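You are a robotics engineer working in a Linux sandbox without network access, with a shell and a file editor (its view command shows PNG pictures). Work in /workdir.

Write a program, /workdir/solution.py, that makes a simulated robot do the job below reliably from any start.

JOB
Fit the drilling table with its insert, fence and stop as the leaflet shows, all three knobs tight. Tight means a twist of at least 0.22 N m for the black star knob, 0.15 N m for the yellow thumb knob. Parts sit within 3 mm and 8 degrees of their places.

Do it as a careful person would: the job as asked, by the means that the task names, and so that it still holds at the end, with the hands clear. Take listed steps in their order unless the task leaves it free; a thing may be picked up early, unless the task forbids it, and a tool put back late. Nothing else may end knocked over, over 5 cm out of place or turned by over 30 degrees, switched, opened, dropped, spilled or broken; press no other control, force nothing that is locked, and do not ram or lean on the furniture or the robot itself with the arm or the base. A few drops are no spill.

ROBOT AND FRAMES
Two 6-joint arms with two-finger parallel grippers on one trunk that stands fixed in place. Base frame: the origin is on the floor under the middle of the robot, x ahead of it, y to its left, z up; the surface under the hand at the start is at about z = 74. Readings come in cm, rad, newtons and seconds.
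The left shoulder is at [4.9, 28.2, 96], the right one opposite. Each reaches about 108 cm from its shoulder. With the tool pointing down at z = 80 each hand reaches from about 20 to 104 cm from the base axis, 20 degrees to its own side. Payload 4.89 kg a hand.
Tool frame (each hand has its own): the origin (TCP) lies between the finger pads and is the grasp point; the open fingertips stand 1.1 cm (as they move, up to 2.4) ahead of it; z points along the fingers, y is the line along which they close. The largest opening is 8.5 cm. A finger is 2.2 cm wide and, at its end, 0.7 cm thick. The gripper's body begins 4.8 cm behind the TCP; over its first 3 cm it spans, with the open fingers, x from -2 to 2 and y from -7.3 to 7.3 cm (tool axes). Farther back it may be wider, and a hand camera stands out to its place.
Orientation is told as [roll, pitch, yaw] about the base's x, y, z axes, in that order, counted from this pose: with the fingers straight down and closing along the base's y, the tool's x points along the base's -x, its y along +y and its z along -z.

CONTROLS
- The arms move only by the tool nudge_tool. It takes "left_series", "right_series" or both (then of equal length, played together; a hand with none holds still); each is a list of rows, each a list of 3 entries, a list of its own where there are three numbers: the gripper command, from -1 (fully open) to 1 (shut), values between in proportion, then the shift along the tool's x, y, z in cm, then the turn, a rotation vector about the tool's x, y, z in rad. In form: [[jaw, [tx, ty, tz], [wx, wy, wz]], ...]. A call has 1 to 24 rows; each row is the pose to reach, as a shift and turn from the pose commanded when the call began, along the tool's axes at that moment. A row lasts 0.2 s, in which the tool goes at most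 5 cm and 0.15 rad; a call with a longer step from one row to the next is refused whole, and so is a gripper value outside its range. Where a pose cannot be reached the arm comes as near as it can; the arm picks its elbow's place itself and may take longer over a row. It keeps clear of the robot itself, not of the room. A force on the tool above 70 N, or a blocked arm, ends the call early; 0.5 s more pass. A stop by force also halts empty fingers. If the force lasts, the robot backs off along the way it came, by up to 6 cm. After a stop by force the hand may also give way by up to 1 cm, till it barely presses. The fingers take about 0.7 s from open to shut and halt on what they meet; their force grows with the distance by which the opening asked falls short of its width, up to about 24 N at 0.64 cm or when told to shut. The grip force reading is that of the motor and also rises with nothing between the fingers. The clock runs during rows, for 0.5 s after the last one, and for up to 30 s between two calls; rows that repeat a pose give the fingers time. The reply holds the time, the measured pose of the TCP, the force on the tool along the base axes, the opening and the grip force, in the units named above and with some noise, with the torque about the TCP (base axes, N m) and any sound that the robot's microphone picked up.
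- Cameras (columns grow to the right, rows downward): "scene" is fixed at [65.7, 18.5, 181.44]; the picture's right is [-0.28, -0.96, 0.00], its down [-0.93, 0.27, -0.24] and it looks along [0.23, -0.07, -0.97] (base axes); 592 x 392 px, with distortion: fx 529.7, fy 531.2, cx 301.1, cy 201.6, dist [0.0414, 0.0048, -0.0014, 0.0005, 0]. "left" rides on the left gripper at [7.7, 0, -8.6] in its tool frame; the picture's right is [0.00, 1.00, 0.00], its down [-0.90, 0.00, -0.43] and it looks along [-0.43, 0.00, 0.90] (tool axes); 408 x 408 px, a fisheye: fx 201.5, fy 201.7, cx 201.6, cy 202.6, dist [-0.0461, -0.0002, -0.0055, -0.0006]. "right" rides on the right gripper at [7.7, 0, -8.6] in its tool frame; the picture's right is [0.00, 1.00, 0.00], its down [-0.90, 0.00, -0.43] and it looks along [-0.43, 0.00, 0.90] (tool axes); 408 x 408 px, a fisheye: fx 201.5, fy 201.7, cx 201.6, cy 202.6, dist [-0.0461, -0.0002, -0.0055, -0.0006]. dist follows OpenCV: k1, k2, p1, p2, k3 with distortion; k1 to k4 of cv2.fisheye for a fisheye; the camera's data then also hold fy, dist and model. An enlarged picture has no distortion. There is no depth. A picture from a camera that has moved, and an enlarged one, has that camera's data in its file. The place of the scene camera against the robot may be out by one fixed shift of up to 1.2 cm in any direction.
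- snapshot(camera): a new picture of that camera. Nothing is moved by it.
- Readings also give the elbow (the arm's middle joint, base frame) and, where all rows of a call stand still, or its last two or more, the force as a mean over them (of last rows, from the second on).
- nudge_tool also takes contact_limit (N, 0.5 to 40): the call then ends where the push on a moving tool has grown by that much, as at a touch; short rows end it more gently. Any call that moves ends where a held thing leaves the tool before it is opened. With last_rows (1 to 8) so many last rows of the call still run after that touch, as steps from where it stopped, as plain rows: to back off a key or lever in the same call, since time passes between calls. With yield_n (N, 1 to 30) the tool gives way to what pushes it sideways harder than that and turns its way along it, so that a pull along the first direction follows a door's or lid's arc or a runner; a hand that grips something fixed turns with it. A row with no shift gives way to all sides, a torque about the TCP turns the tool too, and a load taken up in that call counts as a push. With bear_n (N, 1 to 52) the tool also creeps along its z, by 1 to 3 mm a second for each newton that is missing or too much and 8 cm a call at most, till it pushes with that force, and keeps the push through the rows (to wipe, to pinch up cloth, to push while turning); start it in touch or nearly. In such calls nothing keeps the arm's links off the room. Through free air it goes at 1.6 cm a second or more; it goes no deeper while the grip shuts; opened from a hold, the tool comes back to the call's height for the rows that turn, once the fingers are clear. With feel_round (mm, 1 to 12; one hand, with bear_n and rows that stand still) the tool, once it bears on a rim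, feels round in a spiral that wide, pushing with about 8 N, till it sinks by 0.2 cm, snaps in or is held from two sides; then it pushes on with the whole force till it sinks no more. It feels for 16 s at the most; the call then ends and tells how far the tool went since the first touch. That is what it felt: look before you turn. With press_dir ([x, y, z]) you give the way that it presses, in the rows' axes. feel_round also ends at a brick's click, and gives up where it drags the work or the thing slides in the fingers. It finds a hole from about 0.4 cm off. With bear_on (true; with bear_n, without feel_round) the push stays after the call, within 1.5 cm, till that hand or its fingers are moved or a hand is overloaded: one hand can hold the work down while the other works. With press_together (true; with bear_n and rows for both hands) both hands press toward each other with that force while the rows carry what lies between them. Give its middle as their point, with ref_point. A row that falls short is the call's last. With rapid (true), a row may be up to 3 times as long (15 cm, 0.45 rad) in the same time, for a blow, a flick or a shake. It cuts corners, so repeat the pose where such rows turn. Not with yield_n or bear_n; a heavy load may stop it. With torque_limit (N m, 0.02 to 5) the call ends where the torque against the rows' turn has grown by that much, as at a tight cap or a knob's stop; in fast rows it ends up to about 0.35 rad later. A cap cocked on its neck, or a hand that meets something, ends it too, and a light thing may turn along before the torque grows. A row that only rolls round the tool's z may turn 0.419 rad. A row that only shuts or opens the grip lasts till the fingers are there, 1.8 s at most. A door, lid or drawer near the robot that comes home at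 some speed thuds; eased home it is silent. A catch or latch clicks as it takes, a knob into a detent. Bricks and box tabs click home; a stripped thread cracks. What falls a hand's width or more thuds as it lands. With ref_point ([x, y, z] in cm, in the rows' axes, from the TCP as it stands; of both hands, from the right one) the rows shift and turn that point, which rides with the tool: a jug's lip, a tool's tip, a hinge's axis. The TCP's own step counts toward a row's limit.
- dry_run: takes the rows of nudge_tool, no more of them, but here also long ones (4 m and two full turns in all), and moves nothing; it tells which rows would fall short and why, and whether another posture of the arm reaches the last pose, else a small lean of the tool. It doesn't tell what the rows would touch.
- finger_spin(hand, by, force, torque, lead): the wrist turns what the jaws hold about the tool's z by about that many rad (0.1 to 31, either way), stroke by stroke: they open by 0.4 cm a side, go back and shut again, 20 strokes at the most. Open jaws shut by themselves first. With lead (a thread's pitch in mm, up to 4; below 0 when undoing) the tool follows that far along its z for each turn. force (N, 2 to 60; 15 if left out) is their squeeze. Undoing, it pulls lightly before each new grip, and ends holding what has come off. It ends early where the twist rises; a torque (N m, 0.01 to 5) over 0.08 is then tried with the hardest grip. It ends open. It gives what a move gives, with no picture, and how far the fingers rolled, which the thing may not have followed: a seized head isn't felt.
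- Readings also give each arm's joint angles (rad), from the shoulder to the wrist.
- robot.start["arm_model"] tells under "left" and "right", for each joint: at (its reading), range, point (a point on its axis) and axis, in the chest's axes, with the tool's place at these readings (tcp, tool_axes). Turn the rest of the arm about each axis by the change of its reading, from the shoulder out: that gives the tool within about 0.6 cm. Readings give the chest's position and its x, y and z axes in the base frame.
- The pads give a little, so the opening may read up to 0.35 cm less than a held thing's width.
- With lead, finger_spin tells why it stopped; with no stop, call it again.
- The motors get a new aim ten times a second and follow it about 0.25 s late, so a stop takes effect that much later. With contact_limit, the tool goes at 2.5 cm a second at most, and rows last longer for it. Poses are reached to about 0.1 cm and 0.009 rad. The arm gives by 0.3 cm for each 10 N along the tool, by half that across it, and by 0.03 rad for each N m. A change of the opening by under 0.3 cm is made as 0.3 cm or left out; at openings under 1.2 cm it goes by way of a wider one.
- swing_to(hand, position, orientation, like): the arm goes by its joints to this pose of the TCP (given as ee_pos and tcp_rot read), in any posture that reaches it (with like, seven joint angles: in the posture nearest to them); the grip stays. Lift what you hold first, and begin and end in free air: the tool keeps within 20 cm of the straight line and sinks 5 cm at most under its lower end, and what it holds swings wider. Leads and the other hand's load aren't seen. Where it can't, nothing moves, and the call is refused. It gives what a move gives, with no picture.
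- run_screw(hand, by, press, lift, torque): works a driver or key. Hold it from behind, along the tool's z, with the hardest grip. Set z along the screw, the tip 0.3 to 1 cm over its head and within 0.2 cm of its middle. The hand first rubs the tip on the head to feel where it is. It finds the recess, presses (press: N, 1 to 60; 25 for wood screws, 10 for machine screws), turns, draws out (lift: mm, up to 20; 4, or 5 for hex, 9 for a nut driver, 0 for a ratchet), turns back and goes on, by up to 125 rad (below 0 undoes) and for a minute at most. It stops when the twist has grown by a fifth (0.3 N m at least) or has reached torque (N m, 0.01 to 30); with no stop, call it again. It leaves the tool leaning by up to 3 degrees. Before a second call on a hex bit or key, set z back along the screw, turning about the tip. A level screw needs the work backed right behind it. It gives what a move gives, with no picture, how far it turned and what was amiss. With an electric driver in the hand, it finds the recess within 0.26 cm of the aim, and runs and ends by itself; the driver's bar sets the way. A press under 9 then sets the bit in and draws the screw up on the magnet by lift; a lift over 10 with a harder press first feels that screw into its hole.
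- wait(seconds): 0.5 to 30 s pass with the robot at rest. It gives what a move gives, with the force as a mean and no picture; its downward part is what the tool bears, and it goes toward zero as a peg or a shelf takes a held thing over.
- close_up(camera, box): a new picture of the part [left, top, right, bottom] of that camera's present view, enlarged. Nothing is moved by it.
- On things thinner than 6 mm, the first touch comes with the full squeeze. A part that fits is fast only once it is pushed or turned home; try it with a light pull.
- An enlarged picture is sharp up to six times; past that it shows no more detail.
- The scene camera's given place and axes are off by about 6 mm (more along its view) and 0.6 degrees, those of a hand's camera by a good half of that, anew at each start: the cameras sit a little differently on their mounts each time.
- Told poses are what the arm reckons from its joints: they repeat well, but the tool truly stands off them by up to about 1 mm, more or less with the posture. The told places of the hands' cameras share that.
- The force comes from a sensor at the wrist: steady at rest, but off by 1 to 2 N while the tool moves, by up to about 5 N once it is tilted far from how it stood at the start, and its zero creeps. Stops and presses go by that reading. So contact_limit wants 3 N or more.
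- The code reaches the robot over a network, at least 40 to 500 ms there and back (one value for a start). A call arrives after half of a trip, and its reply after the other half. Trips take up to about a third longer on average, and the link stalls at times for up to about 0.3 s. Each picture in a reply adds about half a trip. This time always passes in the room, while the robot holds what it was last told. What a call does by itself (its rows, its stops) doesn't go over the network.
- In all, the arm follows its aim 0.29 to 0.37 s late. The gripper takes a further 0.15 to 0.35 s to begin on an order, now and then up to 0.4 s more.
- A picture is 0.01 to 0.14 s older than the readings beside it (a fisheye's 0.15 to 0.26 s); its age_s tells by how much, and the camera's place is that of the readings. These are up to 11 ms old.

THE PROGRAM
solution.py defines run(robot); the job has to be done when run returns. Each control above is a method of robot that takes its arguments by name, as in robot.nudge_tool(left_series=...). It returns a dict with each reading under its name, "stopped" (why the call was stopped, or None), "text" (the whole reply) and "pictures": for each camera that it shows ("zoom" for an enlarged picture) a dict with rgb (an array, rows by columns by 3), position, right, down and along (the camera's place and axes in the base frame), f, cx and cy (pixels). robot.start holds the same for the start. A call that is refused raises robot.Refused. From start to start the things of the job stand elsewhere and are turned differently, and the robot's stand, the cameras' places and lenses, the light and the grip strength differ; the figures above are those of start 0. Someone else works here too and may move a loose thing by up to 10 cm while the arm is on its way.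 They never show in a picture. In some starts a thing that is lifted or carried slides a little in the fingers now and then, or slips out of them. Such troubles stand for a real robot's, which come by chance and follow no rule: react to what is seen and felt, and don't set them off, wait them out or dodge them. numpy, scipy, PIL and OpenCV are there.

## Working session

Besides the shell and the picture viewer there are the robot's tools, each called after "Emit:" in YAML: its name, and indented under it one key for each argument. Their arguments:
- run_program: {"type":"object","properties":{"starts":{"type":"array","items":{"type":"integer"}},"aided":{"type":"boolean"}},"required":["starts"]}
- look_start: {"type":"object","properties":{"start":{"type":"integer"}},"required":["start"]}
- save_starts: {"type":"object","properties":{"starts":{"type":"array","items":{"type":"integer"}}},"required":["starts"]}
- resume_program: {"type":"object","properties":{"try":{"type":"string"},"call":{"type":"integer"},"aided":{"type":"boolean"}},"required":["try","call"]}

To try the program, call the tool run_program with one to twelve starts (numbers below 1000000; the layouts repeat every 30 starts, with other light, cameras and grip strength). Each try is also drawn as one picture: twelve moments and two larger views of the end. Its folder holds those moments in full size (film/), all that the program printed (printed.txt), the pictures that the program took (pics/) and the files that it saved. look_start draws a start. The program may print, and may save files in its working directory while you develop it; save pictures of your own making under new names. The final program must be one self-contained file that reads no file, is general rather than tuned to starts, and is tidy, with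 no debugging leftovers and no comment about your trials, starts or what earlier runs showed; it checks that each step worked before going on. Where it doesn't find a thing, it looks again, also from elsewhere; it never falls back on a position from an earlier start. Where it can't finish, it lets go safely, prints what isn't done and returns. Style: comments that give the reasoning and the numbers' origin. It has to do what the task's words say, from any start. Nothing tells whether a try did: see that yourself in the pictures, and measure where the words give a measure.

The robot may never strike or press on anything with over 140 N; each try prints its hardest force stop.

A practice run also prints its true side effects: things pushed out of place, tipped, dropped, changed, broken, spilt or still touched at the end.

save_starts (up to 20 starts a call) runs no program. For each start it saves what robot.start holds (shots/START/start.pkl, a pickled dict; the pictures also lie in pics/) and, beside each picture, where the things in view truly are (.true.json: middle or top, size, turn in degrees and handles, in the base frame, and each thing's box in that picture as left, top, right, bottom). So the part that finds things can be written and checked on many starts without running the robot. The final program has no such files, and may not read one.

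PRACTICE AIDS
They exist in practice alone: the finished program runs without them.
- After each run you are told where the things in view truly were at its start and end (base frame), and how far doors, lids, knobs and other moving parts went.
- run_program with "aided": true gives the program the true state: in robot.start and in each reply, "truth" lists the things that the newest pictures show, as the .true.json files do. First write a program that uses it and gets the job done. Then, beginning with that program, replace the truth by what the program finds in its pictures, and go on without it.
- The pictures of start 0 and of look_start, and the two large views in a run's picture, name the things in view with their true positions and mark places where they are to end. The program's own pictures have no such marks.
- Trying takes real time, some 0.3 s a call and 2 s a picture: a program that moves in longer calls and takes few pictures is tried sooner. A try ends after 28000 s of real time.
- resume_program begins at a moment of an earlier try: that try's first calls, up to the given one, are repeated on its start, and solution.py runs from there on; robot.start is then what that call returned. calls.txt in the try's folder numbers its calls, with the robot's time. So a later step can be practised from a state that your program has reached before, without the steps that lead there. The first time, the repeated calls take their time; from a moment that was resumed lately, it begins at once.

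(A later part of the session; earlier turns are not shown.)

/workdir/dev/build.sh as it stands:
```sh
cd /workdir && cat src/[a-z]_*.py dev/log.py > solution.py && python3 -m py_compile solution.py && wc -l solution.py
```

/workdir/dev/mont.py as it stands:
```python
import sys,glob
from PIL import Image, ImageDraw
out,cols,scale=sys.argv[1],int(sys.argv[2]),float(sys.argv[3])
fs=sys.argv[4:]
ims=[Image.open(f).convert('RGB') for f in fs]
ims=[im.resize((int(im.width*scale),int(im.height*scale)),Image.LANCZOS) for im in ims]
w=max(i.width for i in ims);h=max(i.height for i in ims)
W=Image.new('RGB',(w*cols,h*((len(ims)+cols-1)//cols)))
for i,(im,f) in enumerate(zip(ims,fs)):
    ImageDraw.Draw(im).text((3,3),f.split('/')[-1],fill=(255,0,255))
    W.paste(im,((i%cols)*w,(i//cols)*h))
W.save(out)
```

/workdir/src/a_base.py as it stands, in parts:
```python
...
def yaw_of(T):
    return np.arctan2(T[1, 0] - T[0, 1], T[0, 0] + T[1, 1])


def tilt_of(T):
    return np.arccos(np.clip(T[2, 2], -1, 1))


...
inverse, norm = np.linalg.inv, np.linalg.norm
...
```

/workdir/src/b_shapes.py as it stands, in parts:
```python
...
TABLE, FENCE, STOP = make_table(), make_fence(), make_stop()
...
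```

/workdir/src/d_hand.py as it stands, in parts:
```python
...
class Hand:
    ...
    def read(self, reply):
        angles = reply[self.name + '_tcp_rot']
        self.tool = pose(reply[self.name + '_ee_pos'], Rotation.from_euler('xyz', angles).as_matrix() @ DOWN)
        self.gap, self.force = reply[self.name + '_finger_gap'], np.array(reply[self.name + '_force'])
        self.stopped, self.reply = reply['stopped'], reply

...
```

```bash
cd /workdir; for s in 2 3 5 6 7; do echo == $s; grep "STOP\|Trying\|  hold [a-z]* *[a-z]* \[\|PUT\|felt\|pushed\|lowered" runs/021_start$s/printed.txt | awk '{ if ($1=="hold") { line=$0; gsub(/[\[\]]/," ",line); n=split(line,a," "); big=0; for(i=1;i<=n-2;i++){ v=a[i]+0; if (i>n-8 && i<=n-5 && (v>0.15||v<-0.15)) big=1; if (i>n-5 && (v>0.04||v<-0.04)) big=1;} if (big) print $0 } else print $0 }' | cut -c1-140; done
```

```text
== 2
  lowered insert left 0.75 [0.077 0.005]
PUT insert [-4.   0.  -1.4] yaw -0.001 tilt 0.000 (-4.0, 0, -1.4)
  lowered fence left 2.98 [ 0.011 -0.042]
  pushed fence left 2.15 [0.001 0.008]
PUT fence [ 3.16 -0.06 -0.12] yaw 0.000 tilt 0.000 (3.1, 0, 0)
  lowered washer left 1.45 [ 0.063 -0.023]
  pushed washer left 0.71 [ 0.153 -0.033]
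PUT washer [6.64 9.84 1.49] yaw -0.019 tilt 0.000 (6.5, 10.0, 1.5)
  lowered washer left 1.51 [-0.041  0.049]
  pushed washer left 1.50 [-0.021  0.059]
   STOP #218 nudge_tool stopped in row 3 (right hand): it sank and bears again, or is held from two sides; the commanded pose is now the mea
  felt stopped in row 3 (right hand): it sank and bears again, or is held from two sides; the commanded pose is now the measured one left 0.
PUT washer [  6.4  -10.13   1.59] yaw -0.018 tilt 0.000 (6.5, -10.0, 1.5)
  lowered star knob left 0.49 [0.003 0.057]
  pushed star knob left 0.48 [0.003 0.057]
   STOP #262 nudge_tool stopped in row 3 (right hand): it sank and bears again, or is held from two sides; the commanded pose is now the mea
  felt stopped in row 3 (right hand): it sank and bears again, or is held from two sides; the commanded pose is now the measured one left -0
  lowered star knob left -0.01 [-0.007 -0.077]
  lowered stop left 0.14 [0.05  0.002]
PUT stop [0.04 3.49 0.26] yaw 0.001 tilt 0.000 (0, 3.5, 0.20000000000000018)
  lowered thumb knob left 0.07 [ 0.021 -0.002]
== 3
  lowered insert left 1.18 [0.023 0.027]
  pushed insert left 0.42 [0.013 0.027]
PUT insert [-4.  -0.  -1.4] yaw 0.000 tilt 0.000 (-4.0, 0, -1.4)
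  lowered fence left 0.02 [ 0.04  -0.028]
PUT fence [ 3.17 -0.05 -0.13] yaw 0.001 tilt 0.000 (3.1, 0, 0)
  lowered washer left 0.60 [ 0.006 -0.002]
PUT washer [6.55 9.89 1.59] yaw -0.004 tilt 0.000 (6.5, 10.0, 1.5)
  lowered washer left 0.51 [ 0.022 -0.006]
PUT washer [  6.48 -10.01   1.56] yaw 0.000 tilt 0.000 (6.5, -10.0, 1.5)
  lowered star knob left 0.00 [ 0.022 -0.029]
  lowered star knob left 0.01 [-0.017 -0.073]
  lowered stop left 0.20 [ 0.044 -0.008]
PUT stop [0.09 3.5  0.33] yaw 0.006 tilt 0.000 (0, 3.5, 0.20000000000000018)
  lowered thumb knob left 0.10 [ 0.004 -0.016]
  pushed thumb knob left 0.09 [ 0.024 -0.006]
== 5
  lowered insert left 1.20 [0.016 0.021]
  pushed insert left -0.01 [0.036 0.011]
PUT insert [-4.   0.  -1.4] yaw -0.002 tilt 0.000 (-4.0, 0, -1.4)
  lowered fence left -0.02 [0.002 0.033]
PUT fence [ 3.12 -0.05 -0.14] yaw 0.003 tilt 0.000 (3.1, 0, 0)
  lowered washer left 0.64 [0.034 0.001]
PUT washer [6.53 9.98 1.55] yaw -0.004 tilt 0.000 (6.5, 10.0, 1.5)
  lowered washer left 0.47 [ 0.025 -0.007]
PUT washer [  6.57 -10.01   1.47] yaw -0.007 tilt 0.000 (6.5, -10.0, 1.5)
  lowered star knob left -0.01 [-0.027  0.031]
  lowered star knob left 0.01 [-0.005 -0.037]
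  lowered stop left 0.13 [-0.003  0.035]
PUT stop [-0.03  3.56  0.28] yaw -0.028 tilt 0.000 (0, 3.5, 0.20000000000000018)
  lowered thumb knob left 0.05 [ 0.023 -0.012]
== 6
  lowered insert left 1.28 [ 0.006 -0.071]
  pushed insert left 1.23 [ 0.016 -0.051]
   STOP #89 nudge_tool stopped in row 3 (left hand): it sank and bears again, or is held from two sides; the commanded pose is now the measu
  felt stopped in row 3 (left hand): it sank and bears again, or is held from two sides; the commanded pose is now the measured one left 0.0
PUT insert [-4.   0.  -1.4] yaw 0.001 tilt 0.000 (-4.0, 0, -1.4)
  lowered fence left -0.01 [-0.003  0.054]
PUT fence [ 3.06 -0.09 -0.18] yaw 0.000 tilt 0.000 (3.1, 0, 0)
  lowered washer left 0.69 [-0.002 -0.003]
PUT washer [6.51 9.95 1.56] yaw 0.007 tilt 0.000 (6.5, 10.0, 1.5)
  lowered washer left 0.49 [-0.016  0.025]
PUT washer [ 6.47 -9.95  1.51] yaw -0.001 tilt 0.000 (6.5, -10.0, 1.5)
  lowered star knob left -0.02 [-0.069 -0.011]
  lowered star knob left 0.06 [0.021 0.012]
  lowered stop left 0.15 [0.001 0.044]
PUT stop [-0.09  3.51  0.38] yaw -0.001 tilt 0.000 (0, 3.5, 0.20000000000000018)
  lowered thumb knob left 0.04 [-0.011 -0.007]
== 7
  hold insert [0.07 0.01 0.43] [-0.001  0.009 -0.002] matched 1.00
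  lowered insert left 0.03 [ 0.025 -0.009]
PUT insert [-4.   0.  -1.4] yaw 0.000 tilt 0.000 (-4.0, 0, -1.4)
  lowered fence left -0.01 [ 0.015 -0.049]
PUT fence [ 3.1  -0.07 -0.08] yaw 0.002 tilt 0.000 (3.1, 0, 0)
  lowered washer left 0.62 [ 0.007 -0.006]
PUT washer [6.58 9.98 1.55] yaw -0.002 tilt 0.000 (6.5, 10.0, 1.5)
  lowered washer left 0.58 [ 0.045 -0.002]
PUT washer [ 6.47 -9.97  1.55] yaw -0.000 tilt 0.000 (6.5, -10.0, 1.5)
  lowered star knob left 0.03 [-0.012 -0.008]
  lowered star knob left 0.02 [ 0.006 -0.004]
  lowered stop left 4.15 [ 0.031 -0.012]
  pushed stop left 4.14 [ 0.041 -0.022]
   STOP #334 nudge_tool stopped in row 3 (left hand): it sank and bears again, or is held from two sides; the commanded pose is now the meas
  felt stopped in row 3 (left hand): it sank and bears again, or is held from two sides; the commanded pose is now the measured one left 0.1
PUT stop [-0.07  3.46  0.33] yaw -0.005 tilt 0.000 (0, 3.5, 0.20000000000000018)
  lowered thumb knob left 0.03 [0.039 0.01 ]
```

View /workdir/runs/021_start4/film.png

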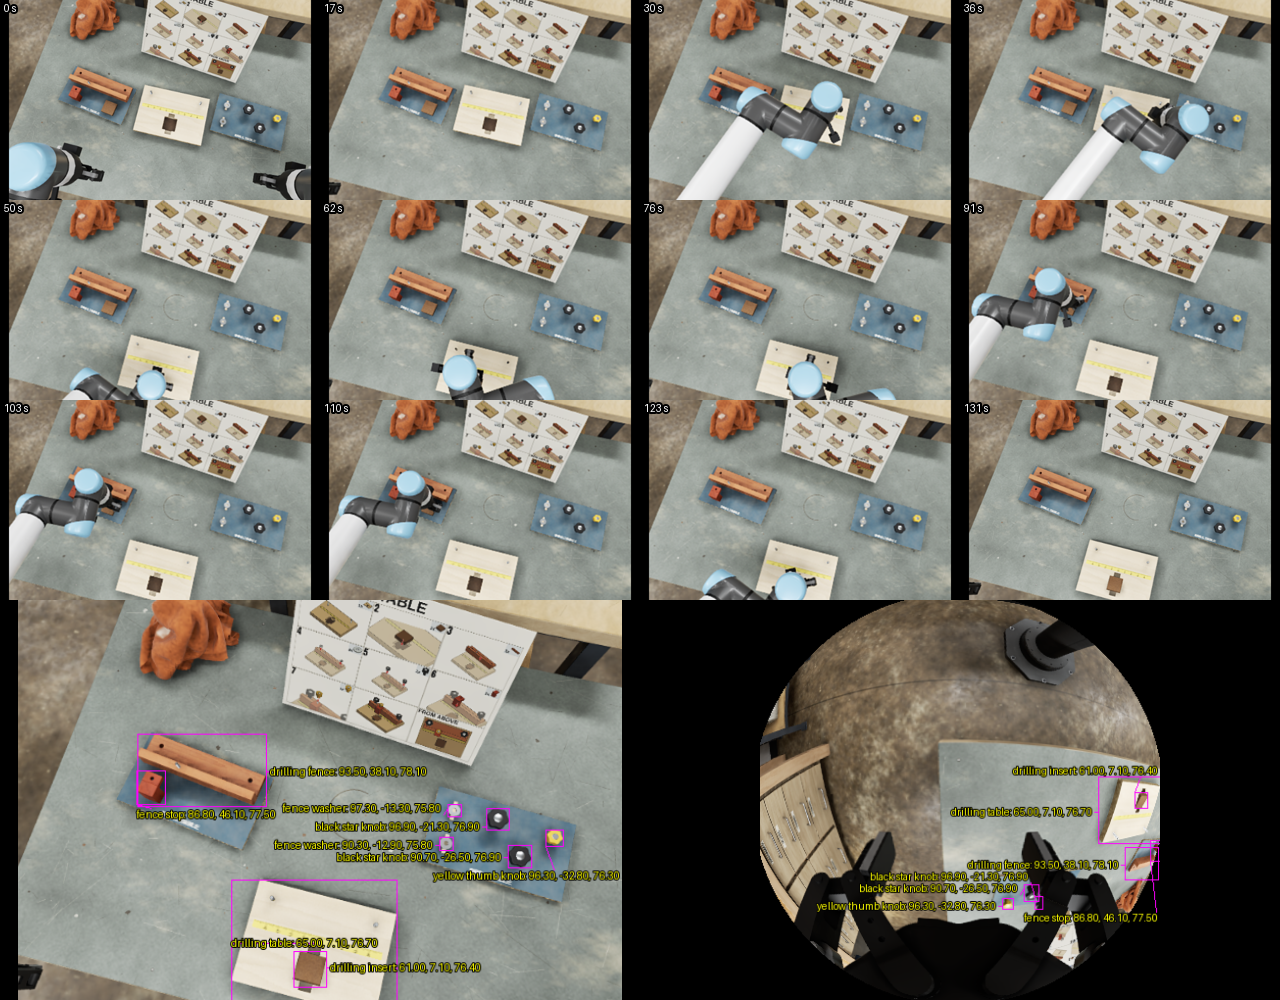

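```bash
cd /workdir; cat > dev/log.py <<'E'


def log(*a):
    with open('log.txt', 'a') as f: print(*a, file=f)
def fmt(T): return '%s yaw %.3f tilt %.3f'%(np.round(T[:3,3],2),yaw_of(T),tilt_of(T))


class Watch:
    """dev only: reports changes in the truth"""
    def __init__(s, robot):
        s.robot, s.start, s.known, s.n = robot, robot.start, [], 0
        s.see(robot.start)
    def see(s, r):
        for t in [t for t in r.get('truth') or [] if 'centre' in t]:
            key=(t['name'],np.array(t['centre']),t.get('tilt',0))
            if not any(k[0]==key[0] and norm(k[1]-key[1])<0.25 and abs(k[2]-key[2])<2 for k in s.known):
                s.known.append(key)
                if s.n: log('   TRUTH #%d'%s.n,t['name'],t['centre'],t.get('yaw'),t.get('tilt',0))
    def __getattr__(s, name):
        def call(**k):
            r=getattr(s.robot,name)(**k); s.n+=1; s.see(r)
            if r.get('stopped') and 'as much as was asked' not in r['stopped']: log('   STOP #%d'%s.n,name,r['stopped'])
            return r
        return call
E
cat > dev/dist.py <<'E'
import sys,re,glob
for d in sys.argv[1:]:
    print('==',d)
    L=open(d+'/log.txt').read().split('\n')
    for i,l in enumerate(L):
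        if l.startswith('  hold ') and 'fits' not in l:
            v=[float(x) for x in re.findall(r'-?\d+\.\d*',l)]
            if max(map(abs,v[:3]))>0.18 or max(map(abs,v[3:6]))>0.05: print(l[:150])
        elif 'STOP' in l and 'it sank' not in l:
            print(L[i-1][:100] if 'TRUTH' in L[i-1] else '',l[:110])
        elif 'pregrasp' in l and float(l.split()[-1])<0.7: print(L[i-2][:100],l)
        elif 'felt' in l: print(L[i-3][:60],'| felt',l[-10:])
        elif 'measure' in l and float(l.split()[-1])<0.7: print(l)
E
sh dev/build.sh
```

```text
1078 solution.py
```

Emit:
run_program:
  starts: [8,9,10,11,12,13,14,15,16,17,18,19]
  aided: true

```text
start 8: the program ran to its end; ended at 603 s after 424 calls; force stops 0; side effects: none; picture: runs/022_start8/film.png
truly, at the start (base frame, cm): drilling table middle [85.7, 8.9, 76.7], turned -89.0 degrees; drilling insert middle [87.7, 34.0, 75.6], turned -87.0 degrees; drilling fence middle [95.2, 41.4, 78.1], turned -87.0 degrees; fence stop middle [87.2, 48.0, 77.5], turned -87.0 degrees; fence washer middle [90.1, -12.0, 75.8], turned -97.0 degrees; fence washer middle [97.1, -12.8, 75.8], turned -97.0 degrees; black star knob middle [96.1, -20.8, 76.9], turned -97.0 degrees; black star knob middle [89.4, -25.5, 76.9], turned -97.0 degrees; yellow thumb knob middle [94.6, -32.2, 76.3], turned -97.0 degrees; fence board middle [90.9, 41.2, 74.4], turned -87.0 degrees
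truly, at the end (base frame, cm): drilling table middle [64.9, 8.9, 76.7], turned -90.0 degrees; drilling insert middle [60.9, 8.9, 75.8], turned -90.0 degrees; drilling fence middle [70.2, 8.9, 79.7], turned -90.0 degrees; fence stop middle [63.6, 14.7, 78.7], turned -158.0 degrees; fence washer middle [71.4, -1.0, 78.1], turned -102.0 degrees; fence washer middle [71.3, 19.0, 78.1], turned -101.0 degrees; black star knob middle [71.4, 18.9, 81.1], turned -120.0 degrees; black star knob middle [71.4, -1.1, 81.1], turned -120.0 degrees; yellow thumb knob middle [68.0, 12.4, 83.9], turned -120.0 degrees

start 9: the program ran to its end; ended at 674 s after 393 calls; force stops 0; side effects: none; picture: runs/022_start9/film.png
truly, at the start (base frame, cm): drilling table middle [85.0, 7.5, 76.7], turned -90.0 degrees; drilling insert middle [86.7, 33.1, 75.6], turned -87.0 degrees; drilling fence middle [94.2, 40.5, 78.1], turned -87.0 degrees; fence stop middle [86.2, 47.1, 77.5], turned -87.0 degrees; fence washer middle [89.5, -12.5, 75.8], turned -90.0 degrees; fence washer middle [96.5, -12.5, 75.8], turned -90.0 degrees; black star knob middle [96.5, -20.5, 76.9], turned -90.0 degrees; black star knob middle [90.5, -26.0, 76.9], turned -90.0 degrees; yellow thumb knob middle [96.5, -32.0, 76.3], turned -90.0 degrees; fence board middle [89.9, 40.3, 74.4], turned -87.0 degrees
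truly, at the end (base frame, cm): drilling table middle [65.1, 7.5, 76.7], turned -89.0 degrees; drilling insert middle [61.1, 7.5, 75.8], turned -89.0 degrees; drilling fence middle [70.4, 7.5, 79.7], turned -89.0 degrees; fence stop middle [66.9, 10.9, 79.3], turned -89.0 degrees; fence washer middle [71.4, 17.6, 78.1], turned -90.0 degrees; fence washer middle [71.6, -2.4, 78.1], turned -90.0 degrees; black star knob middle [71.7, -2.4, 81.1], turned -120.0 degrees; black star knob middle [71.5, 17.6, 81.1], turned -60.0 degrees; yellow thumb knob middle [68.1, 11.0, 83.9], turned -59.0 degrees

start 10: the program ran to its end; ended at 372 s after 296 calls; force stops 0; side effects: none; picture: runs/022_start10/film.png
truly, at the start (base frame, cm): drilling table middle [87.1, 8.6, 76.7], turned -94.0 degrees; drilling insert middle [87.6, 35.3, 75.6], turned -91.0 degrees; drilling fence middle [95.6, 42.1, 78.1], turned -91.0 degrees; fence stop middle [88.1, 49.3, 77.5], turned -91.0 degrees; fence washer middle [89.5, -12.5, 75.8], turned -90.0 degrees; fence washer middle [96.5, -12.5, 75.8], turned -90.0 degrees; black star knob middle [96.5, -20.5, 76.9], turned -90.0 degrees; black star knob middle [90.5, -26.0, 76.9], turned -90.0 degrees; yellow thumb knob middle [96.5, -32.0, 76.3], turned -90.0 degrees; fence board middle [91.2, 42.2, 74.4], turned -91.0 degrees; knob board middle [93.0, -22.5, 74.8], turned -90.0 degrees
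truly, at the end (base frame, cm): drilling table middle [65.1, 8.7, 76.7], turned -90.0 degrees; drilling insert middle [61.0, 8.6, 75.8], turned -90.0 degrees; drilling fence middle [70.4, 8.7, 79.7], turned -90.0 degrees; fence stop middle [88.1, 49.3, 77.5], turned -91.0 degrees; fence washer middle [71.6, -1.3, 78.1], turned -90.0 degrees; fence washer middle [71.5, 18.7, 78.1], turned -89.0 degrees; black star knob middle [88.7, -21.7, 76.4], turned -82.0 degrees; black star knob middle [71.5, 18.7, 81.1], turned -120.0 degrees; yellow thumb knob middle [96.5, -32.0, 76.3], turned -90.0 degrees
Trying again: the star knob has moved
Not done: the star knob was not found again

start 11: the program ran to its end; ended at 538 s after 411 calls; force stops 0; side effects: none; picture: runs/022_start11/film.png
truly, at the start (base frame, cm): drilling table middle [86.4, 8.1, 76.7], turned -91.0 degrees; drilling insert middle [87.7, 35.4, 75.6], turned -90.0 degrees; drilling fence middle [95.5, 42.5, 78.1], turned -90.0 degrees; fence stop middle [87.8, 49.4, 77.5], turned -90.0 degrees; fence washer middle [89.5, -12.5, 75.8], turned -90.0 degrees; fence washer middle [96.5, -12.5, 75.8], turned -90.0 degrees; black star knob middle [96.5, -20.5, 76.9], turned -90.0 degrees; black star knob middle [90.5, -26.0, 76.9], turned -90.0 degrees; yellow thumb knob middle [96.5, -32.0, 76.3], turned -90.0 degrees; knob board middle [93.0, -22.5, 74.8], turned -90.0 degrees
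truly, at the end (base frame, cm): drilling table middle [64.8, 7.8, 76.7], turned -90.0 degrees; drilling insert middle [60.9, 7.8, 75.8], turned -90.0 degrees; drilling fence middle [70.2, 7.8, 79.7], turned -90.0 degrees; fence stop middle [66.8, 11.4, 79.3], turned -90.0 degrees; fence washer middle [71.4, -2.1, 78.1], turned -90.0 degrees; fence washer middle [71.3, 17.9, 78.1], turned -90.0 degrees; black star knob middle [71.4, -2.1, 81.1], turned -120.0 degrees; black star knob middle [71.3, 17.9, 81.1], turned -60.0 degrees; yellow thumb knob middle [68.0, 11.3, 83.9], turned -120.0 degrees

start 12: the program ran to its end; ended at 516 s after 397 calls; force stops 0; side effects: none; picture: runs/022_start12/film.png
truly, at the start (base frame, cm): drilling table middle [85.3, 7.0, 76.7], turned -90.0 degrees; drilling insert middle [90.9, 33.3, 75.6], turned -76.0 degrees; drilling fence middle [96.9, 42.0, 78.1], turned -76.0 degrees; fence stop middle [87.7, 47.0, 77.5], turned -76.0 degrees; fence washer middle [89.5, -12.5, 75.8], turned -90.0 degrees; fence washer middle [96.5, -12.5, 75.8], turned -90.0 degrees; black star knob middle [96.5, -20.5, 76.9], turned -90.0 degrees; black star knob middle [90.5, -26.0, 76.9], turned -90.0 degrees; yellow thumb knob middle [96.5, -32.0, 76.3], turned -90.0 degrees; knob board middle [93.0, -22.5, 74.8], turned -90.0 degrees
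truly, at the end (base frame, cm): drilling table middle [65.1, 7.0, 76.7], turned -90.0 degrees; drilling insert middle [61.1, 7.0, 75.8], turned -90.0 degrees; drilling fence middle [70.4, 7.0, 79.7], turned -90.0 degrees; fence stop middle [78.0, 24.5, 75.3], turned -145.0 degrees; fence washer middle [71.5, -3.0, 78.1], turned -90.0 degrees; black star knob middle [71.6, 17.0, 81.1], turned -120.0 degrees; black star knob middle [71.5, -3.0, 81.1], turned -60.0 degrees; yellow thumb knob middle [96.5, -32.0, 76.3], turned -90.0 degrees
Trying again: the right hand was stopped on its way
Trying again: the left hand was stopped on its way
Not done: the stop was not found again

start 13: the program ran to its end; ended at 690 s after 433 calls; force stops 0; side effects: none; picture: runs/022_start13/film.png
truly, at the start (base frame, cm): drilling table middle [85.9, 8.1, 76.7], turned -84.0 degrees; drilling insert middle [89.6, 32.8, 75.6], turned -79.0 degrees; drilling fence middle [96.0, 41.2, 78.1], turned -79.0 degrees; fence stop middle [87.1, 46.6, 77.5], turned -79.0 degrees; fence washer middle [90.0, -12.9, 75.8], turned -93.0 degrees; fence washer middle [97.0, -13.3, 75.8], turned -93.0 degrees; black star knob middle [96.5, -21.3, 76.9], turned -93.0 degrees; black star knob middle [90.2, -26.5, 76.9], turned -93.0 degrees; yellow thumb knob middle [95.9, -32.8, 76.3], turned -93.0 degrees; fence board middle [91.7, 40.3, 74.4], turned -79.0 degrees
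truly, at the end (base frame, cm): drilling table middle [65.1, 7.9, 76.7], turned -90.0 degrees; drilling insert middle [61.1, 7.8, 75.8], turned -90.0 degrees; drilling fence middle [70.4, 7.9, 79.7], turned -89.0 degrees; fence stop middle [60.8, 11.5, 78.7], turned -99.0 degrees; fence washer middle [71.5, 17.9, 78.1], turned -95.0 degrees; fence washer middle [71.6, -2.1, 78.1], turned -94.0 degrees; black star knob middle [71.6, -2.1, 81.1], turned -120.0 degrees; black star knob middle [71.5, 17.9, 81.1], turned -120.0 degrees; yellow thumb knob middle [68.1, 11.3, 83.9], turned -120.0 degrees
Trying again: the insert has moved

start 14: the program ran to its end; ended at 734 s after 427 calls; force stops 0; side effects: none; picture: runs/022_start14/film.png
truly, at the start (base frame, cm): drilling table middle [88.8, 8.0, 76.7], turned -89.0 degrees; drilling insert middle [87.2, 33.7, 75.6], turned -94.0 degrees; drilling fence middle [95.5, 40.2, 78.1], turned -94.0 degrees; fence stop middle [88.3, 47.7, 77.5], turned -94.0 degrees; fence washer middle [89.0, -12.7, 75.8], turned -88.0 degrees; fence washer middle [96.0, -12.5, 75.8], turned -88.0 degrees; black star knob middle [96.2, -20.5, 76.9], turned -88.0 degrees; black star knob middle [90.4, -26.2, 76.9], turned -88.0 degrees; yellow thumb knob middle [96.6, -32.0, 76.3], turned -88.0 degrees
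truly, at the end (base frame, cm): drilling table middle [65.0, 7.9, 76.7], turned -90.0 degrees; drilling insert middle [61.1, 7.9, 75.8], turned -91.0 degrees; drilling fence middle [70.4, 7.8, 79.7], turned -90.0 degrees; fence stop middle [74.6, 28.4, 75.7], turned -153.0 degrees; fence washer middle [71.4, -2.2, 78.1], turned -88.0 degrees; fence washer middle [71.6, 17.8, 78.1], turned -87.0 degrees; black star knob middle [71.5, -2.2, 81.1], turned -60.0 degrees; black star knob middle [71.6, 17.8, 81.1], turned -120.0 degrees; yellow thumb knob middle [96.6, -32.0, 76.3], turned -88.0 degrees
Trying again: the left hand was stopped on its way
Trying again: the star knob has moved
Trying again: the left hand was stopped on its way
Not done: the stop was not found again

start 15: the program ran to its end; ended at 157 s after 124 calls; force stops 0; side effects: none; picture: runs/022_start15/film.png
truly, at the start (base frame, cm): drilling table middle [89.1, 7.9, 76.7], turned -88.0 degrees; drilling insert middle [86.5, 33.5, 75.6], turned -89.0 degrees; drilling fence middle [94.2, 40.6, 78.1], turned -89.0 degrees; fence stop middle [86.5, 47.5, 77.5], turned -89.0 degrees; fence washer middle [89.5, -12.0, 75.8], turned -92.0 degrees; fence washer middle [96.5, -12.3, 75.8], turned -92.0 degrees; black star knob middle [96.1, -20.3, 76.9], turned -92.0 degrees; black star knob middle [89.9, -25.5, 76.9], turned -92.0 degrees; yellow thumb knob middle [95.7, -31.8, 76.3], turned -92.0 degrees; knob board middle [92.6, -22.1, 74.8], turned -92.0 degrees
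truly, at the end (base frame, cm): drilling table middle [64.9, 7.7, 76.7], turned -90.0 degrees; drilling insert middle [61.0, 7.6, 76.5], turned -90.0 degrees; drilling fence middle [94.2, 40.6, 78.1], turned -89.0 degrees; fence stop middle [86.5, 47.5, 77.5], turned -89.0 degrees; fence washer middle [89.5, -12.0, 75.8], turned -92.0 degrees; fence washer middle [96.5, -12.3, 75.8], turned -92.0 degrees; black star knob middle [96.1, -20.3, 76.9], turned -92.0 degrees; black star knob middle [89.9, -25.5, 76.9], turned -92.0 degrees; yellow thumb knob middle [95.7, -31.8, 76.3], turned -92.0 degrees
Trying again: the left hand was stopped on its way
Trying again: the left hand was stopped on its way
Not done: the insert was not found again

start 16: the program ran to its end; ended at 507 s after 387 calls; force stops 0; side effects: none; picture: runs/022_start16/film.png
truly, at the start (base frame, cm): drilling table middle [86.1, 7.4, 76.7], turned -92.0 degrees; drilling insert middle [84.9, 34.2, 75.6], turned -105.0 degrees; drilling fence middle [94.3, 38.9, 78.1], turned -105.0 degrees; fence stop middle [88.8, 47.7, 77.5], turned -105.0 degrees; fence washer middle [89.4, -12.3, 75.8], turned -92.0 degrees; fence washer middle [96.4, -12.6, 75.8], turned -92.0 degrees; black star knob middle [96.2, -20.6, 76.9], turned -92.0 degrees; black star knob middle [90.0, -25.9, 76.9], turned -92.0 degrees; yellow thumb knob middle [95.8, -32.0, 76.3], turned -92.0 degrees; knob board middle [92.6, -22.4, 74.8], turned -92.0 degrees; fence board middle [90.1, 40.0, 74.4], turned -105.0 degrees
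truly, at the end (base frame, cm): drilling table middle [64.9, 7.5, 76.7], turned -90.0 degrees; drilling insert middle [60.9, 7.5, 75.8], turned -90.0 degrees; drilling fence middle [70.3, 7.5, 79.7], turned -90.0 degrees; fence stop middle [67.0, 11.0, 79.3], turned -90.0 degrees; fence washer middle [71.5, -2.5, 78.1], turned -93.0 degrees; fence washer middle [71.5, 17.5, 78.1], turned -94.0 degrees; black star knob middle [71.4, -2.5, 81.1], turned -120.0 degrees; black star knob middle [71.4, 17.5, 81.1], turned -120.0 degrees; yellow thumb knob middle [68.1, 11.0, 83.9], turned -120.0 degrees

start 17: the program ran to its end; ended at 605 s after 404 calls; force stops 0; side effects: none; picture: runs/022_start17/film.png
truly, at the start (base frame, cm): drilling table middle [86.8, 7.2, 76.7], turned -85.0 degrees; drilling insert middle [88.9, 33.2, 75.6], turned -88.0 degrees; drilling fence middle [96.5, 40.4, 78.1], turned -88.0 degrees; fence stop middle [88.7, 47.2, 77.5], turned -88.0 degrees; fence washer middle [89.5, -12.5, 75.8], turned -90.0 degrees; fence washer middle [96.5, -12.5, 75.8], turned -90.0 degrees; black star knob middle [96.5, -20.5, 76.9], turned -90.0 degrees; black star knob middle [90.5, -26.0, 76.9], turned -90.0 degrees; yellow thumb knob middle [96.5, -32.0, 76.3], turned -90.0 degrees; fence board middle [92.2, 40.3, 74.4], turned -88.0 degrees; knob board middle [93.0, -22.5, 74.8], turned -90.0 degrees
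truly, at the end (base frame, cm): drilling table middle [65.0, 7.1, 76.7], turned -90.0 degrees; drilling insert middle [61.0, 7.1, 75.8], turned -90.0 degrees; drilling fence middle [70.4, 7.1, 79.7], turned -90.0 degrees; fence stop middle [67.0, 10.6, 79.3], turned -90.0 degrees; fence washer middle [71.6, 17.1, 78.1], turned -91.0 degrees; fence washer middle [71.5, -2.9, 78.1], turned -107.0 degrees; black star knob middle [71.5, -2.9, 81.1], turned -120.0 degrees; black star knob middle [71.5, 17.1, 81.1], turned -60.0 degrees; yellow thumb knob middle [68.2, 10.6, 83.9], turned -120.0 degrees

start 18: the program ran to its end; ended at 522 s after 399 calls; force stops 0; side effects: none; picture: runs/022_start18/film.png
truly, at the start (base frame, cm): drilling table middle [88.5, 7.9, 76.7], turned -87.0 degrees; drilling insert middle [89.3, 32.3, 75.6], turned -78.0 degrees; drilling fence middle [95.5, 40.8, 78.1], turned -78.0 degrees; fence stop middle [86.5, 46.1, 77.5], turned -78.0 degrees; fence washer middle [89.8, -12.1, 75.8], turned -90.0 degrees; fence washer middle [96.8, -12.2, 75.8], turned -90.0 degrees; black star knob middle [96.7, -20.2, 76.9], turned -90.0 degrees; black star knob middle [90.7, -25.6, 76.9], turned -90.0 degrees; yellow thumb knob middle [96.6, -31.7, 76.3], turned -90.0 degrees; knob board middle [93.2, -22.1, 74.8], turned -90.0 degrees
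truly, at the end (base frame, cm): drilling table middle [65.0, 7.6, 76.7], turned -89.0 degrees; drilling insert middle [60.9, 7.5, 75.8], turned -89.0 degrees; drilling fence middle [70.4, 7.6, 79.7], turned -89.0 degrees; fence stop middle [61.7, 12.4, 78.7], turned -102.0 degrees; fence washer middle [71.5, -2.3, 78.1], turned -91.0 degrees; fence washer middle [71.4, 17.7, 78.1], turned -103.0 degrees; black star knob middle [71.6, -2.3, 81.1], turned -120.0 degrees; black star knob middle [71.3, 17.7, 81.1], turned -60.0 degrees; yellow thumb knob middle [68.1, 11.1, 83.9], turned -120.0 degrees

start 19: the program ran to its end; ended at 594 s after 458 calls; force stops 0; side effects: none; picture: runs/022_start19/film.png
truly, at the start (base frame, cm): drilling table middle [90.3, 7.7, 76.7], turned -91.0 degrees; drilling insert middle [90.5, 33.0, 75.6], turned -83.0 degrees; drilling fence middle [97.5, 40.9, 78.1], turned -83.0 degrees; fence stop middle [89.0, 46.9, 77.5], turned -83.0 degrees; fence washer middle [88.7, -13.0, 75.8], turned -87.0 degrees; fence washer middle [95.7, -12.7, 75.8], turned -87.0 degrees; black star knob middle [96.0, -20.6, 76.9], turned -87.0 degrees; black star knob middle [90.3, -26.4, 76.9], turned -87.0 degrees; yellow thumb knob middle [96.6, -32.1, 76.3], turned -87.0 degrees
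truly, at the end (base frame, cm): drilling table middle [64.9, 7.5, 76.7], turned -90.0 degrees; drilling insert middle [61.0, 7.5, 75.8], turned -90.0 degrees; drilling fence middle [70.3, 7.5, 79.7], turned -90.0 degrees; fence stop middle [63.7, 13.4, 78.7], turned -140.0 degrees; fence washer middle [71.4, -2.5, 78.1], turned -86.0 degrees; fence washer middle [71.5, 17.5, 78.1], turned -75.0 degrees; black star knob middle [71.4, -2.5, 81.1], turned -60.0 degrees; black star knob middle [71.4, 17.5, 81.1], turned -61.0 degrees; yellow thumb knob middle [68.1, 11.0, 83.9], turned -60.0 degrees
Trying again: the left hand was stopped on its way
```

```bash
cd /workdir; python3 dev/dist.py runs/022_start{8,9,10,11,12,13,14,15,16,17,18,19}
```

```text
== runs/022_start8
  measure table [64.99  8.9  76.5 ] yaw -0.000 tilt 0.000 worth 0.49
  measure table [65.02  8.9  76.51] yaw -0.000 tilt 0.000 worth 0.44
  measure table [64.99  8.9  76.52] yaw 0.004 tilt 0.000 worth 0.63
  measure table [64.9   8.9  76.52] yaw 0.006 tilt 0.000 worth 0.37Traceback (most recent call last):
  File "/workdir/dev/dist.py", line 13, in <module>
    elif 'measure' in l and float(l.split()[-1])<0.7: print(l)
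                            ~~~~~^^^^^^^^^^^^^^^
ValueError: could not convert string to float: 'one'
```

```bash
cd /workdir; sed -i "s/elif 'measure' in l and/elif l.startswith('  measure') and/" dev/dist.py; python3 dev/dist.py runs/022_start{8,9,10,11,12,13,14,15,16,17,18,19} | cut -c1-200
```

```text
== runs/022_start8
  measure table [64.99  8.9  76.5 ] yaw -0.000 tilt 0.000 worth 0.49
  measure table [65.02  8.9  76.51] yaw -0.000 tilt 0.000 worth 0.44
  measure table [64.99  8.9  76.52] yaw 0.004 tilt 0.000 worth 0.63
  measure table [64.9   8.9  76.52] yaw 0.006 tilt 0.000 worth 0.37
   TRUTH #370 fence stop [66.6, 12.2, 81.4] -90.0 3 | felt  left 2.28
  measure stop [64.99 13.87 76.8 ] yaw 0.159 tilt 0.000 worth 0.35
== runs/022_start9
   TRUTH #89 drilling insert [61.2, 7.4, 75.9] -90.0 1 | felt left -0.06
== runs/022_start10
    right t=355.9 [ 96.49 -20.49  83.03] F [-0.8 -0.1  1.1] gap 4.85     pregrasp matched 0.04
  measure star knob [ 98.78 -14.17  75.34] yaw -0.579 tilt 0.000 worth 0.11
== runs/022_start11
   TRUTH #88 drilling insert [61.1, 8.0, 75.8] -90.0 0 | felt left -0.10
   TRUTH #264 black star knob [71.3, 17.9, 81.1] -60.0 0 | felt left -0.05
   TRUTH #347 fence stop [66.6, 11.4, 79.3] -90.0 0 | felt  left 0.18
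== runs/022_start12
   TRUTH #260 black star knob [88.9, -8.8, 76.9] -99.0 0    STOP #260 nudge_tool stopped in row 9 (right hand): the held thing left the tool; the commanded pose is now
  measure star knob [87.53 -3.79 74.63] yaw 0.323 tilt 0.004 worth 0.10
   TRUTH #358 fence stop [78.0, 24.5, 75.3] -145.0 63    STOP #358 nudge_tool stopped in row 13 (left hand): the held thing left the tool; the commanded pose is now
  measure stop [72.42 17.46 74.57] yaw 0.158 tilt 0.007 worth 0.20
  measure stop [74.54 23.84 75.43] yaw -2.872 tilt 0.000 worth 0.21
== runs/022_start13
   TRUTH #71 drilling insert [88.5, 41.3, 75.6] -80.0 0   pregrasp matched 0.02
  measure insert [95.57 31.75 74.99] yaw 0.193 tilt 0.000 worth 0.25
  hold fence [0.01 0.03 0.4 ] [-0.01   0.006  0.006] matched 0.93
  measure table [65.03  8.   76.51] yaw 0.002 tilt 0.000 worth 0.35
  measure table [65.02  7.99 76.51] yaw 0.003 tilt 0.000 worth 0.61
  measure table [65.01  7.98 76.52] yaw 0.003 tilt 0.000 worth 0.34
  hold star knob [ 0.07 -0.01  0.51] [ 0.008 -0.003  0.001] matched 0.90
  measure table [65.03  7.97 76.52] yaw 0.001 tilt 0.000 worth 0.64
   TRUTH #379 fence stop [66.7, 11.3, 81.5] -90.0 1 | felt  left 2.33
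  measure stop [63.54 11.2  77.43] yaw 0.156 tilt 0.000 worth 0.38
== runs/022_start14
   TRUTH #83 drilling insert [79.1, 25.8, 74.7] -87.0 0    STOP #83 nudge_tool stopped in row 7 (left hand): the held thing left the tool; the commanded pose is now t
  measure insert [78.15 24.95 75.07] yaw -0.156 tilt 0.014 worth 0.47
   TRUTH #278 black star knob [88.7, -16.3, 76.9] -98.0 0   pregrasp matched 0.02
  measure star knob [ 93.41 -20.48  74.06] yaw 0.526 tilt 0.000 worth 0.28
   TRUTH #385 fence stop [74.6, 28.5, 75.7] -95.0 89    STOP #385 nudge_tool stopped in row 13 (left hand): the held thing left the tool; the commanded pose is now
  measure stop [71.35 17.92 74.87] yaw -0.183 tilt 0.011 worth 0.61
  measure stop [71.15 16.92 74.45] yaw -0.354 tilt 0.011 worth 0.25
  measure stop [73.25 28.99 75.48] yaw -2.038 tilt 0.000 worth 0.24
== runs/022_start15
   TRUTH #78 drilling insert [82.8, 30.2, 75.6] -85.0 0    STOP #78 nudge_tool stopped in row 6 (left hand): the held thing left the tool; the commanded pose is now t
  measure insert [82.23 30.08 74.89] yaw 0.084 tilt 0.013 worth 0.54
   TRUTH #104 drilling insert [61.0, 7.6, 76.5] -90.0 17    STOP #104 nudge_tool stopped in row 10 (left hand): the held thing left the tool; the commanded pose is now
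  measure insert [60.88  7.52 74.9 ] yaw -0.009 tilt 0.008 worth 0.00
== runs/022_start16
== runs/022_start17
   TRUTH #344 fence stop [67.0, 10.6, 79.3] -90.0 1 | felt  left 0.13
== runs/022_start18
   TRUTH #342 fence stop [66.7, 10.9, 81.5] -89.0 2 | felt  left 2.31
  measure stop [64.29 11.59 76.01] yaw 0.026 tilt 0.000 worth 0.56
== runs/022_start19
   TRUTH #135 drilling fence [70.3, 7.7, 79.7] -90.0 0 | felt left -0.08
   TRUTH #231 fence washer [71.5, -2.3, 78.7] -87.0 4 | felt  left 0.49
  measure star knob [ 99.67 -15.79  74.94] yaw -0.098 tilt 0.000 worth 0.12
    STOP #363 nudge_tool stopped in row 6 (left hand): the held thing left the tool; the commanded pose is now 
  measure stop [88.54 44.65 73.43] yaw 0.116 tilt 0.013 worth 0.61
  measure stop [89.89 45.91 71.12] yaw 0.108 tilt 0.013 worth 0.26
   TRUTH #402 fence stop [66.7, 11.1, 81.4] -88.0 4 | felt  left 2.21
  measure stop [65.02 11.75 77.34] yaw -0.056 tilt 0.000 worth 0.37
```

```bash
cd /workdir; for s in 8 18; do grep -n "pick stop" -A 42 runs/022_start$s/log.txt | tail -27 | cut -c1-150; done; grep -n "TRUTH.*star" runs/022_start10/log.txt runs/022_start19/log.txt| cut -c1-120; grep "measure table" runs/022_start8/log.txt | awk '{printf "%s ",$NF}'
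```

```text
410-   TRUTH #364 fence stop [66.8, 12.4, 84.8] -90.0 0
411-    left t=511.6 [65.61 12.38 87.85] F [-0.4 -0.2  0.8] gap 3.39  {'contact_limit': 7}
412-  base matched 0.85 [-0.02 -0.08  0.  ] 0.002
413-  hold stop [ 0.12 -0.01 -0.06] [0.    0.013 0.002] matched 0.98
414-   TRUTH #367 fence stop [66.9, 12.4, 83.6] -90.0 0
415-    left t=513.2 [65.72 12.32 86.6 ] F [ 0.5 -0.4  0.8] gap 3.39  
416-   TRUTH #368 fence stop [66.9, 12.4, 83.3] -90.0 0
417-    left t=514.7 [65.69 12.36 86.34] F [ 0.3 -0.2  1.2] gap 3.39 stopped in row 4 (left hand): the force on the tool changed by as much {'contact_
418-  lowered stop left 4.22 [-0.006  0.038]
419-    left t=516.3 [65.7  12.35 86.32] F [-1.1 -0.3  7.1] gap 3.39  {'bear_n': 8}
420-  pushed stop left 4.20 [0.004 0.028]
421-   TRUTH #370 fence stop [66.6, 12.2, 81.4] -90.0 3
422-   STOP #370 nudge_tool stopped in row 3 (left hand): it sank and bears again, or is held from two sides; the commanded pose is now the measured o
423-    left t=523.7 [65.29 12.31 84.4 ] F [-0.9 -0.7  1.5] gap 3.39 stopped in row 3 (left hand): it sank and bears again, or is held from {'bear_n':
424-  felt stopped in row 3 (left hand): it sank and bears again, or is held from two sides; the commanded pose is now the measured one left 2.28
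425-   TRUTH #371 fence stop [63.6, 14.7, 78.7] -158.0 90
426-    left t=525.6 [65.29 12.31 84.4 ] F [-0.4 -0.5  1.2] gap 4.2  
427-    left t=526.8 [65.31 12.31 90.37] F [0.3 0.2 1. ] gap 4.2  
428-    left t=528.8 [65.32 12.3  90.38] F [0.3 0.1 0.6] gap 8.51  
429-    left t=531.2 [67.79  7.54 91.91] F [ 0.2 -0.1  0.8] gap 8.51  
430-  measure fence [68.03  8.83 76.38] yaw 0.001 tilt 0.000 worth 1.00
431-    left t=534.6 [67.69 10.01 91.86] F [-0.3 -1.   1. ] gap 8.51  
432-  measure fence [67.99  8.81 76.4 ] yaw 0.000 tilt 0.000 worth 1.00
433-  measure fence [68.01  8.83 76.38] yaw 0.001 tilt 0.000 matched 1.00
434-  update fence [68.01  8.83 76.38] yaw 0.001 tilt 0.000 by [-0.059 -0.017  0.006] 0.000
435-    left t=538.1 [66.68 12.14 87.25] F [ 0.  -0.9  1.1] gap 8.51  
436-  measure stop [64.99 13.87 76.8 ] yaw 0.159 tilt 0.000 worth 0.35
386-   TRUTH #334 fence stop [66.9, 11.0, 84.8] -89.0 0
387-    left t=436.5 [65.64 10.87 87.76] F [-0.8 -0.1  0.2] gap 3.4  {'contact_limit': 7}
388-  base matched 0.79 [ 0.03 -0.02  0.  ] 0.000
389-  hold fits 1.00 0.93
390-  hold stop [ 0.16  0.02 -0.07] [-0.003  0.016 -0.   ] matched 1.00
391-   TRUTH #337 fence stop [67.0, 11.0, 83.6] -89.0 0
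392-    left t=437.9 [65.64 10.95 86.5 ] F [-0.1 -0.5 -0.4] gap 3.4  
393-    left t=438.9 [65.65 10.94 86.47] F [ 0.  -0.2  0.1] gap 3.4  
394-    left t=440.0 [65.57 10.94 86.48] F [ 0.3 -0.4  0.6] gap 3.4  
395-   TRUTH #340 fence stop [66.9, 11.0, 83.3] -89.0 1
396-    left t=441.5 [65.63 10.92 86.23] F [-0.6 -0.4  1. ] gap 3.4 stopped in row 4 (left hand): the force on the tool changed by as much {'contact_l
397-  lowered stop left 4.16 [ 0.047 -0.017]
398-    left t=443.0 [65.63 10.91 86.21] F [-2.1  0.1  6.7] gap 3.4  {'bear_n': 8}
399-  pushed stop left 4.14 [ 0.047 -0.027]
400-   TRUTH #342 fence stop [66.7, 10.9, 81.5] -89.0 2
401-   STOP #342 nudge_tool stopped in row 3 (left hand): it sank and bears again, or is held from two sides; the commanded pose is now the measured o
402-    left t=448.1 [65.3  10.85 84.38] F [ 0.5 -1.   1.1] gap 3.4 stopped in row 3 (left hand): it sank and bears again, or is held from {'bear_n': 
403-  felt stopped in row 3 (left hand): it sank and bears again, or is held from two sides; the commanded pose is now the measured one left 2.31
404-   TRUTH #343 fence stop [61.7, 12.4, 78.7] -102.0 90
405-    left t=449.8 [65.3  10.85 84.37] F [ 0.2 -1.   0. ] gap 4.28  
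406-    left t=450.9 [65.3  10.87 90.37] F [ 0.1 -0.6  0.3] gap 4.28  
407-    left t=452.8 [65.32 10.86 90.35] F [ 0.  -0.5  0.3] gap 8.48  
408-    left t=454.9 [67.72  6.23 91.98] F [-0.4 -0.5  0.3] gap 8.48  
409-  measure fence [68.07  7.43 76.43] yaw 0.021 tilt 0.000 worth 1.00
410-    left t=458.0 [67.78  8.75 92.07] F [ 0.1 -0.9  0.1] gap 8.48  
411-  measure fence [68.05  7.46 76.47] yaw 0.020 tilt 0.000 worth 0.99
412-  measure fence [68.05  7.45 76.47] yaw 0.020 tilt 0.000 matched 1.00
runs/022_start10/log.txt:277:   TRUTH #242 black star knob [90.5, -25.9, 78.4] -90.0 0
runs/022_start10/log.txt:281:   TRUTH #244 black star knob [71.6, 18.8, 86.2] -120.0 0
runs/022_start10/log.txt:283:   TRUTH #245 black star knob [71.6, 18.7, 83.0] -120.0 0
runs/022_start10/log.txt:288:   TRUTH #248 black star knob [71.6, 18.7, 81.9] -120.0 0
runs/022_start10/log.txt:291:   TRUTH #250 black star knob [71.5, 18.7, 81.1] -120.0 0
runs/022_start10/log.txt:311:   TRUTH #272 black star knob [88.7, -21.7, 76.5] -82.0 70
runs/022_start19/log.txt:304:   TRUTH #262 black star knob [90.3, -26.4, 78.4] -88.0 0
runs/022_start19/log.txt:308:   TRUTH #264 black star knob [71.4, 17.5, 86.4] -60.0 0
runs/022_start19/log.txt:310:   TRUTH #265 black star knob [71.5, 17.6, 83.1] -60.0 0
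runs/022_start19/log.txt:314:   TRUTH #268 black star knob [71.4, 17.5, 82.1] -60.0 1
runs/022_start19/log.txt:321:   TRUTH #274 black star knob [71.4, 17.6, 81.1] -60.0 0
runs/022_start19/log.txt:333:   TRUTH #286 black star knob [92.3, -14.8, 76.9] -84.0 0
runs/022_start19/log.txt:364:   TRUTH #320 black star knob [92.4, -14.7, 78.5] -85.0 0
runs/022_start19/log.txt:368:   TRUTH #322 black star knob [71.4, -2.5, 84.2] -60.0 0
runs/022_start19/log.txt:370:   TRUTH #323 black star knob [71.4, -2.5, 83.0] -60.0 0
runs/022_start19/log.txt:375:   TRUTH #326 black star knob [71.3, -2.5, 81.9] -60.0 0
runs/022_start19/log.txt:378:   TRUTH #328 black star knob [71.4, -2.5, 81.5] -60.0 0
runs/022_start19/log.txt:381:   TRUTH #329 black star knob [71.4, -2.5, 81.1] -60.0 0
0.49 0.44 0.70 1.00 1.00 1.00 1.00 1.00 0.93 0.99 0.96 0.70 0.99 0.96 0.93 0.63 0.94 0.92 0.99 0.97 0.94 0.99 0.96 0.37 0.92 0.98 0.97 
```

```bash
cd /workdir; ls runs/022_start10/pics | tail -8; ls runs/022_start10/pics | wc -l; tail -30 runs/022_start10/log.txt | cut -c1-140
```

```text
331_zoom.json
331_zoom.png
332_zoom.json
332_zoom.png
333_zoom.json
333_zoom.png
334_zoom.json
334_zoom.png
176
pick star knob yaw 1.05 0.1
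    right t=353.6 [ 95.22 -20.06  84.87] F [ 0.  -0.6  0.7] gap 4.85  
   TRUTH #272 black star knob [88.7, -21.7, 76.5] -82.0 70
    right t=355.9 [ 96.49 -20.49  83.03] F [-0.8 -0.1  1.1] gap 4.85  
    right t=357.5 [ 96.5  -20.49  82.08] F [-0.6 -0.4  1.4] gap 4.85  {'contact_limit': 7}
  pregrasp matched 0.04
    right t=359.3 [ 96.5  -20.49  82.08] F [-0.5 -0.2  1.2] gap 5.64  
    right t=360.4 [ 96.42 -20.51  88.03] F [-0.3  0.   0.3] gap 5.64  
    right t=362.1 [ 95.43 -21.18  84.84] F [-0.4  0.4  0.6] gap 5.64  
  measure star knob [ 98.78 -14.17  75.34] yaw -0.579 tilt 0.000 worth 0.11
    right t=364.0 [ 95.43 -21.19  84.84] F [0.  0.1 0.5] gap 8.52  
    right t=366.3 [ 88.63 -20.66  94.59] F [-0.3 -0.1  0.8] gap 8.52  
      find star knob [ 86.67 -21.92  74.69] yaw -0.455 tilt 0.000 worth 0.59
      find star knob [ 86.51 -21.87  75.17] yaw 0.398 tilt 0.000 worth 0.60
      find star knob [107.94 -34.94  74.9 ] yaw -0.524 tilt 0.000 worth 0.00
      find star knob [106.54   0.76  74.85] yaw -0.560 tilt 0.000 worth 0.33
      find star knob [106.49   7.99  75.09] yaw 0.025 tilt 0.000 worth 0.49
      find star knob [106.47  -6.01  74.9 ] yaw -0.262 tilt 0.000 worth 0.00
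    right t=370.9 [ 51.86 -47.87 101.97] F [ 0.1 -0.2  0.6] gap 8.52  
grey scene [-3.4906864e-03  1.3260722e-01  4.9634061e+00]
      find star knob [ 85.37 -20.79  74.9 ] yaw -0.395 tilt 0.000 worth 0.63
      find star knob [ 85.43 -20.77  74.9 ] yaw -0.392 tilt 0.000 worth 0.64
      find star knob [108.54  21.98  74.9 ] yaw 0.327 tilt 0.000 worth 0.53
      find star knob [46.29 56.34 74.9 ] yaw -0.525 tilt 0.000 worth 0.49
      find star knob [ 85.38 -20.79  74.9 ] yaw -0.400 tilt 0.000 worth 0.63
      find star knob [105.34  -9.12  74.9 ] yaw -0.161 tilt 0.000 worth 0.46
      find star knob [ 86.25 -20.61  74.9 ] yaw -0.362 tilt 0.000 worth 0.56
      find star knob [106.06  -9.29  74.9 ] yaw -0.412 tilt 0.000 worth 0.42
      find star knob [106.15  -9.35  74.9 ] yaw -0.246 tilt 0.000 worth 0.47
      find star knob [ 86.24 -20.57  74.9 ] yaw -0.296 tilt 0.000 worth 0.51
```

```bash
cd /workdir; for s in 10 12 14 15 8 13; do echo $s; ls runs/022_start$s/pics/*zoom.png | tail -14 | head -5 | xargs -n1 basename | tr '\n' ' '; echo; done; f() { ls runs/022_start$1/pics/*zoom.png | tail -$2 | head -1; }; python3 dev/mont.py pics/m1.png 3 0.9 $(f 10 11) $(f 12 11) $(f 14 11) $(f 15 11) $(f 15 12) $(ls runs/022_start8/pics/*zoom.png | sed -n 21p); cat runs/022_start10/pics/334_zoom.json | head -40 | tr -d ' \n'
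```

```text
10
304_zoom.png 311_zoom.png 317_zoom.png 323_zoom.png 325_zoom.png 
12
419_zoom.png 420_zoom.png 425_zoom.png 429_zoom.png 431_zoom.png 
14
457_zoom.png 458_zoom.png 462_zoom.png 466_zoom.png 468_zoom.png 
15
118_zoom.png 124_zoom.png 131_zoom.png 135_zoom.png 138_zoom.png 
8
409_zoom.png 420_zoom.png 423_zoom.png 426_zoom.png 430_zoom.png 
13
419_zoom.png 430_zoom.png 433_zoom.png 436_zoom.png 440_zoom.png 
{"position":[63.09,6.06,184.38],"right":[0.1501,-0.9887,0.0],"down":[-0.9585,-0.1455,-0.2453],"along":[0.2425,0.0368,-0.9695],"f":1268.9,"cx":-97.8,"cy":-60.5,"age_s":0.045}
```

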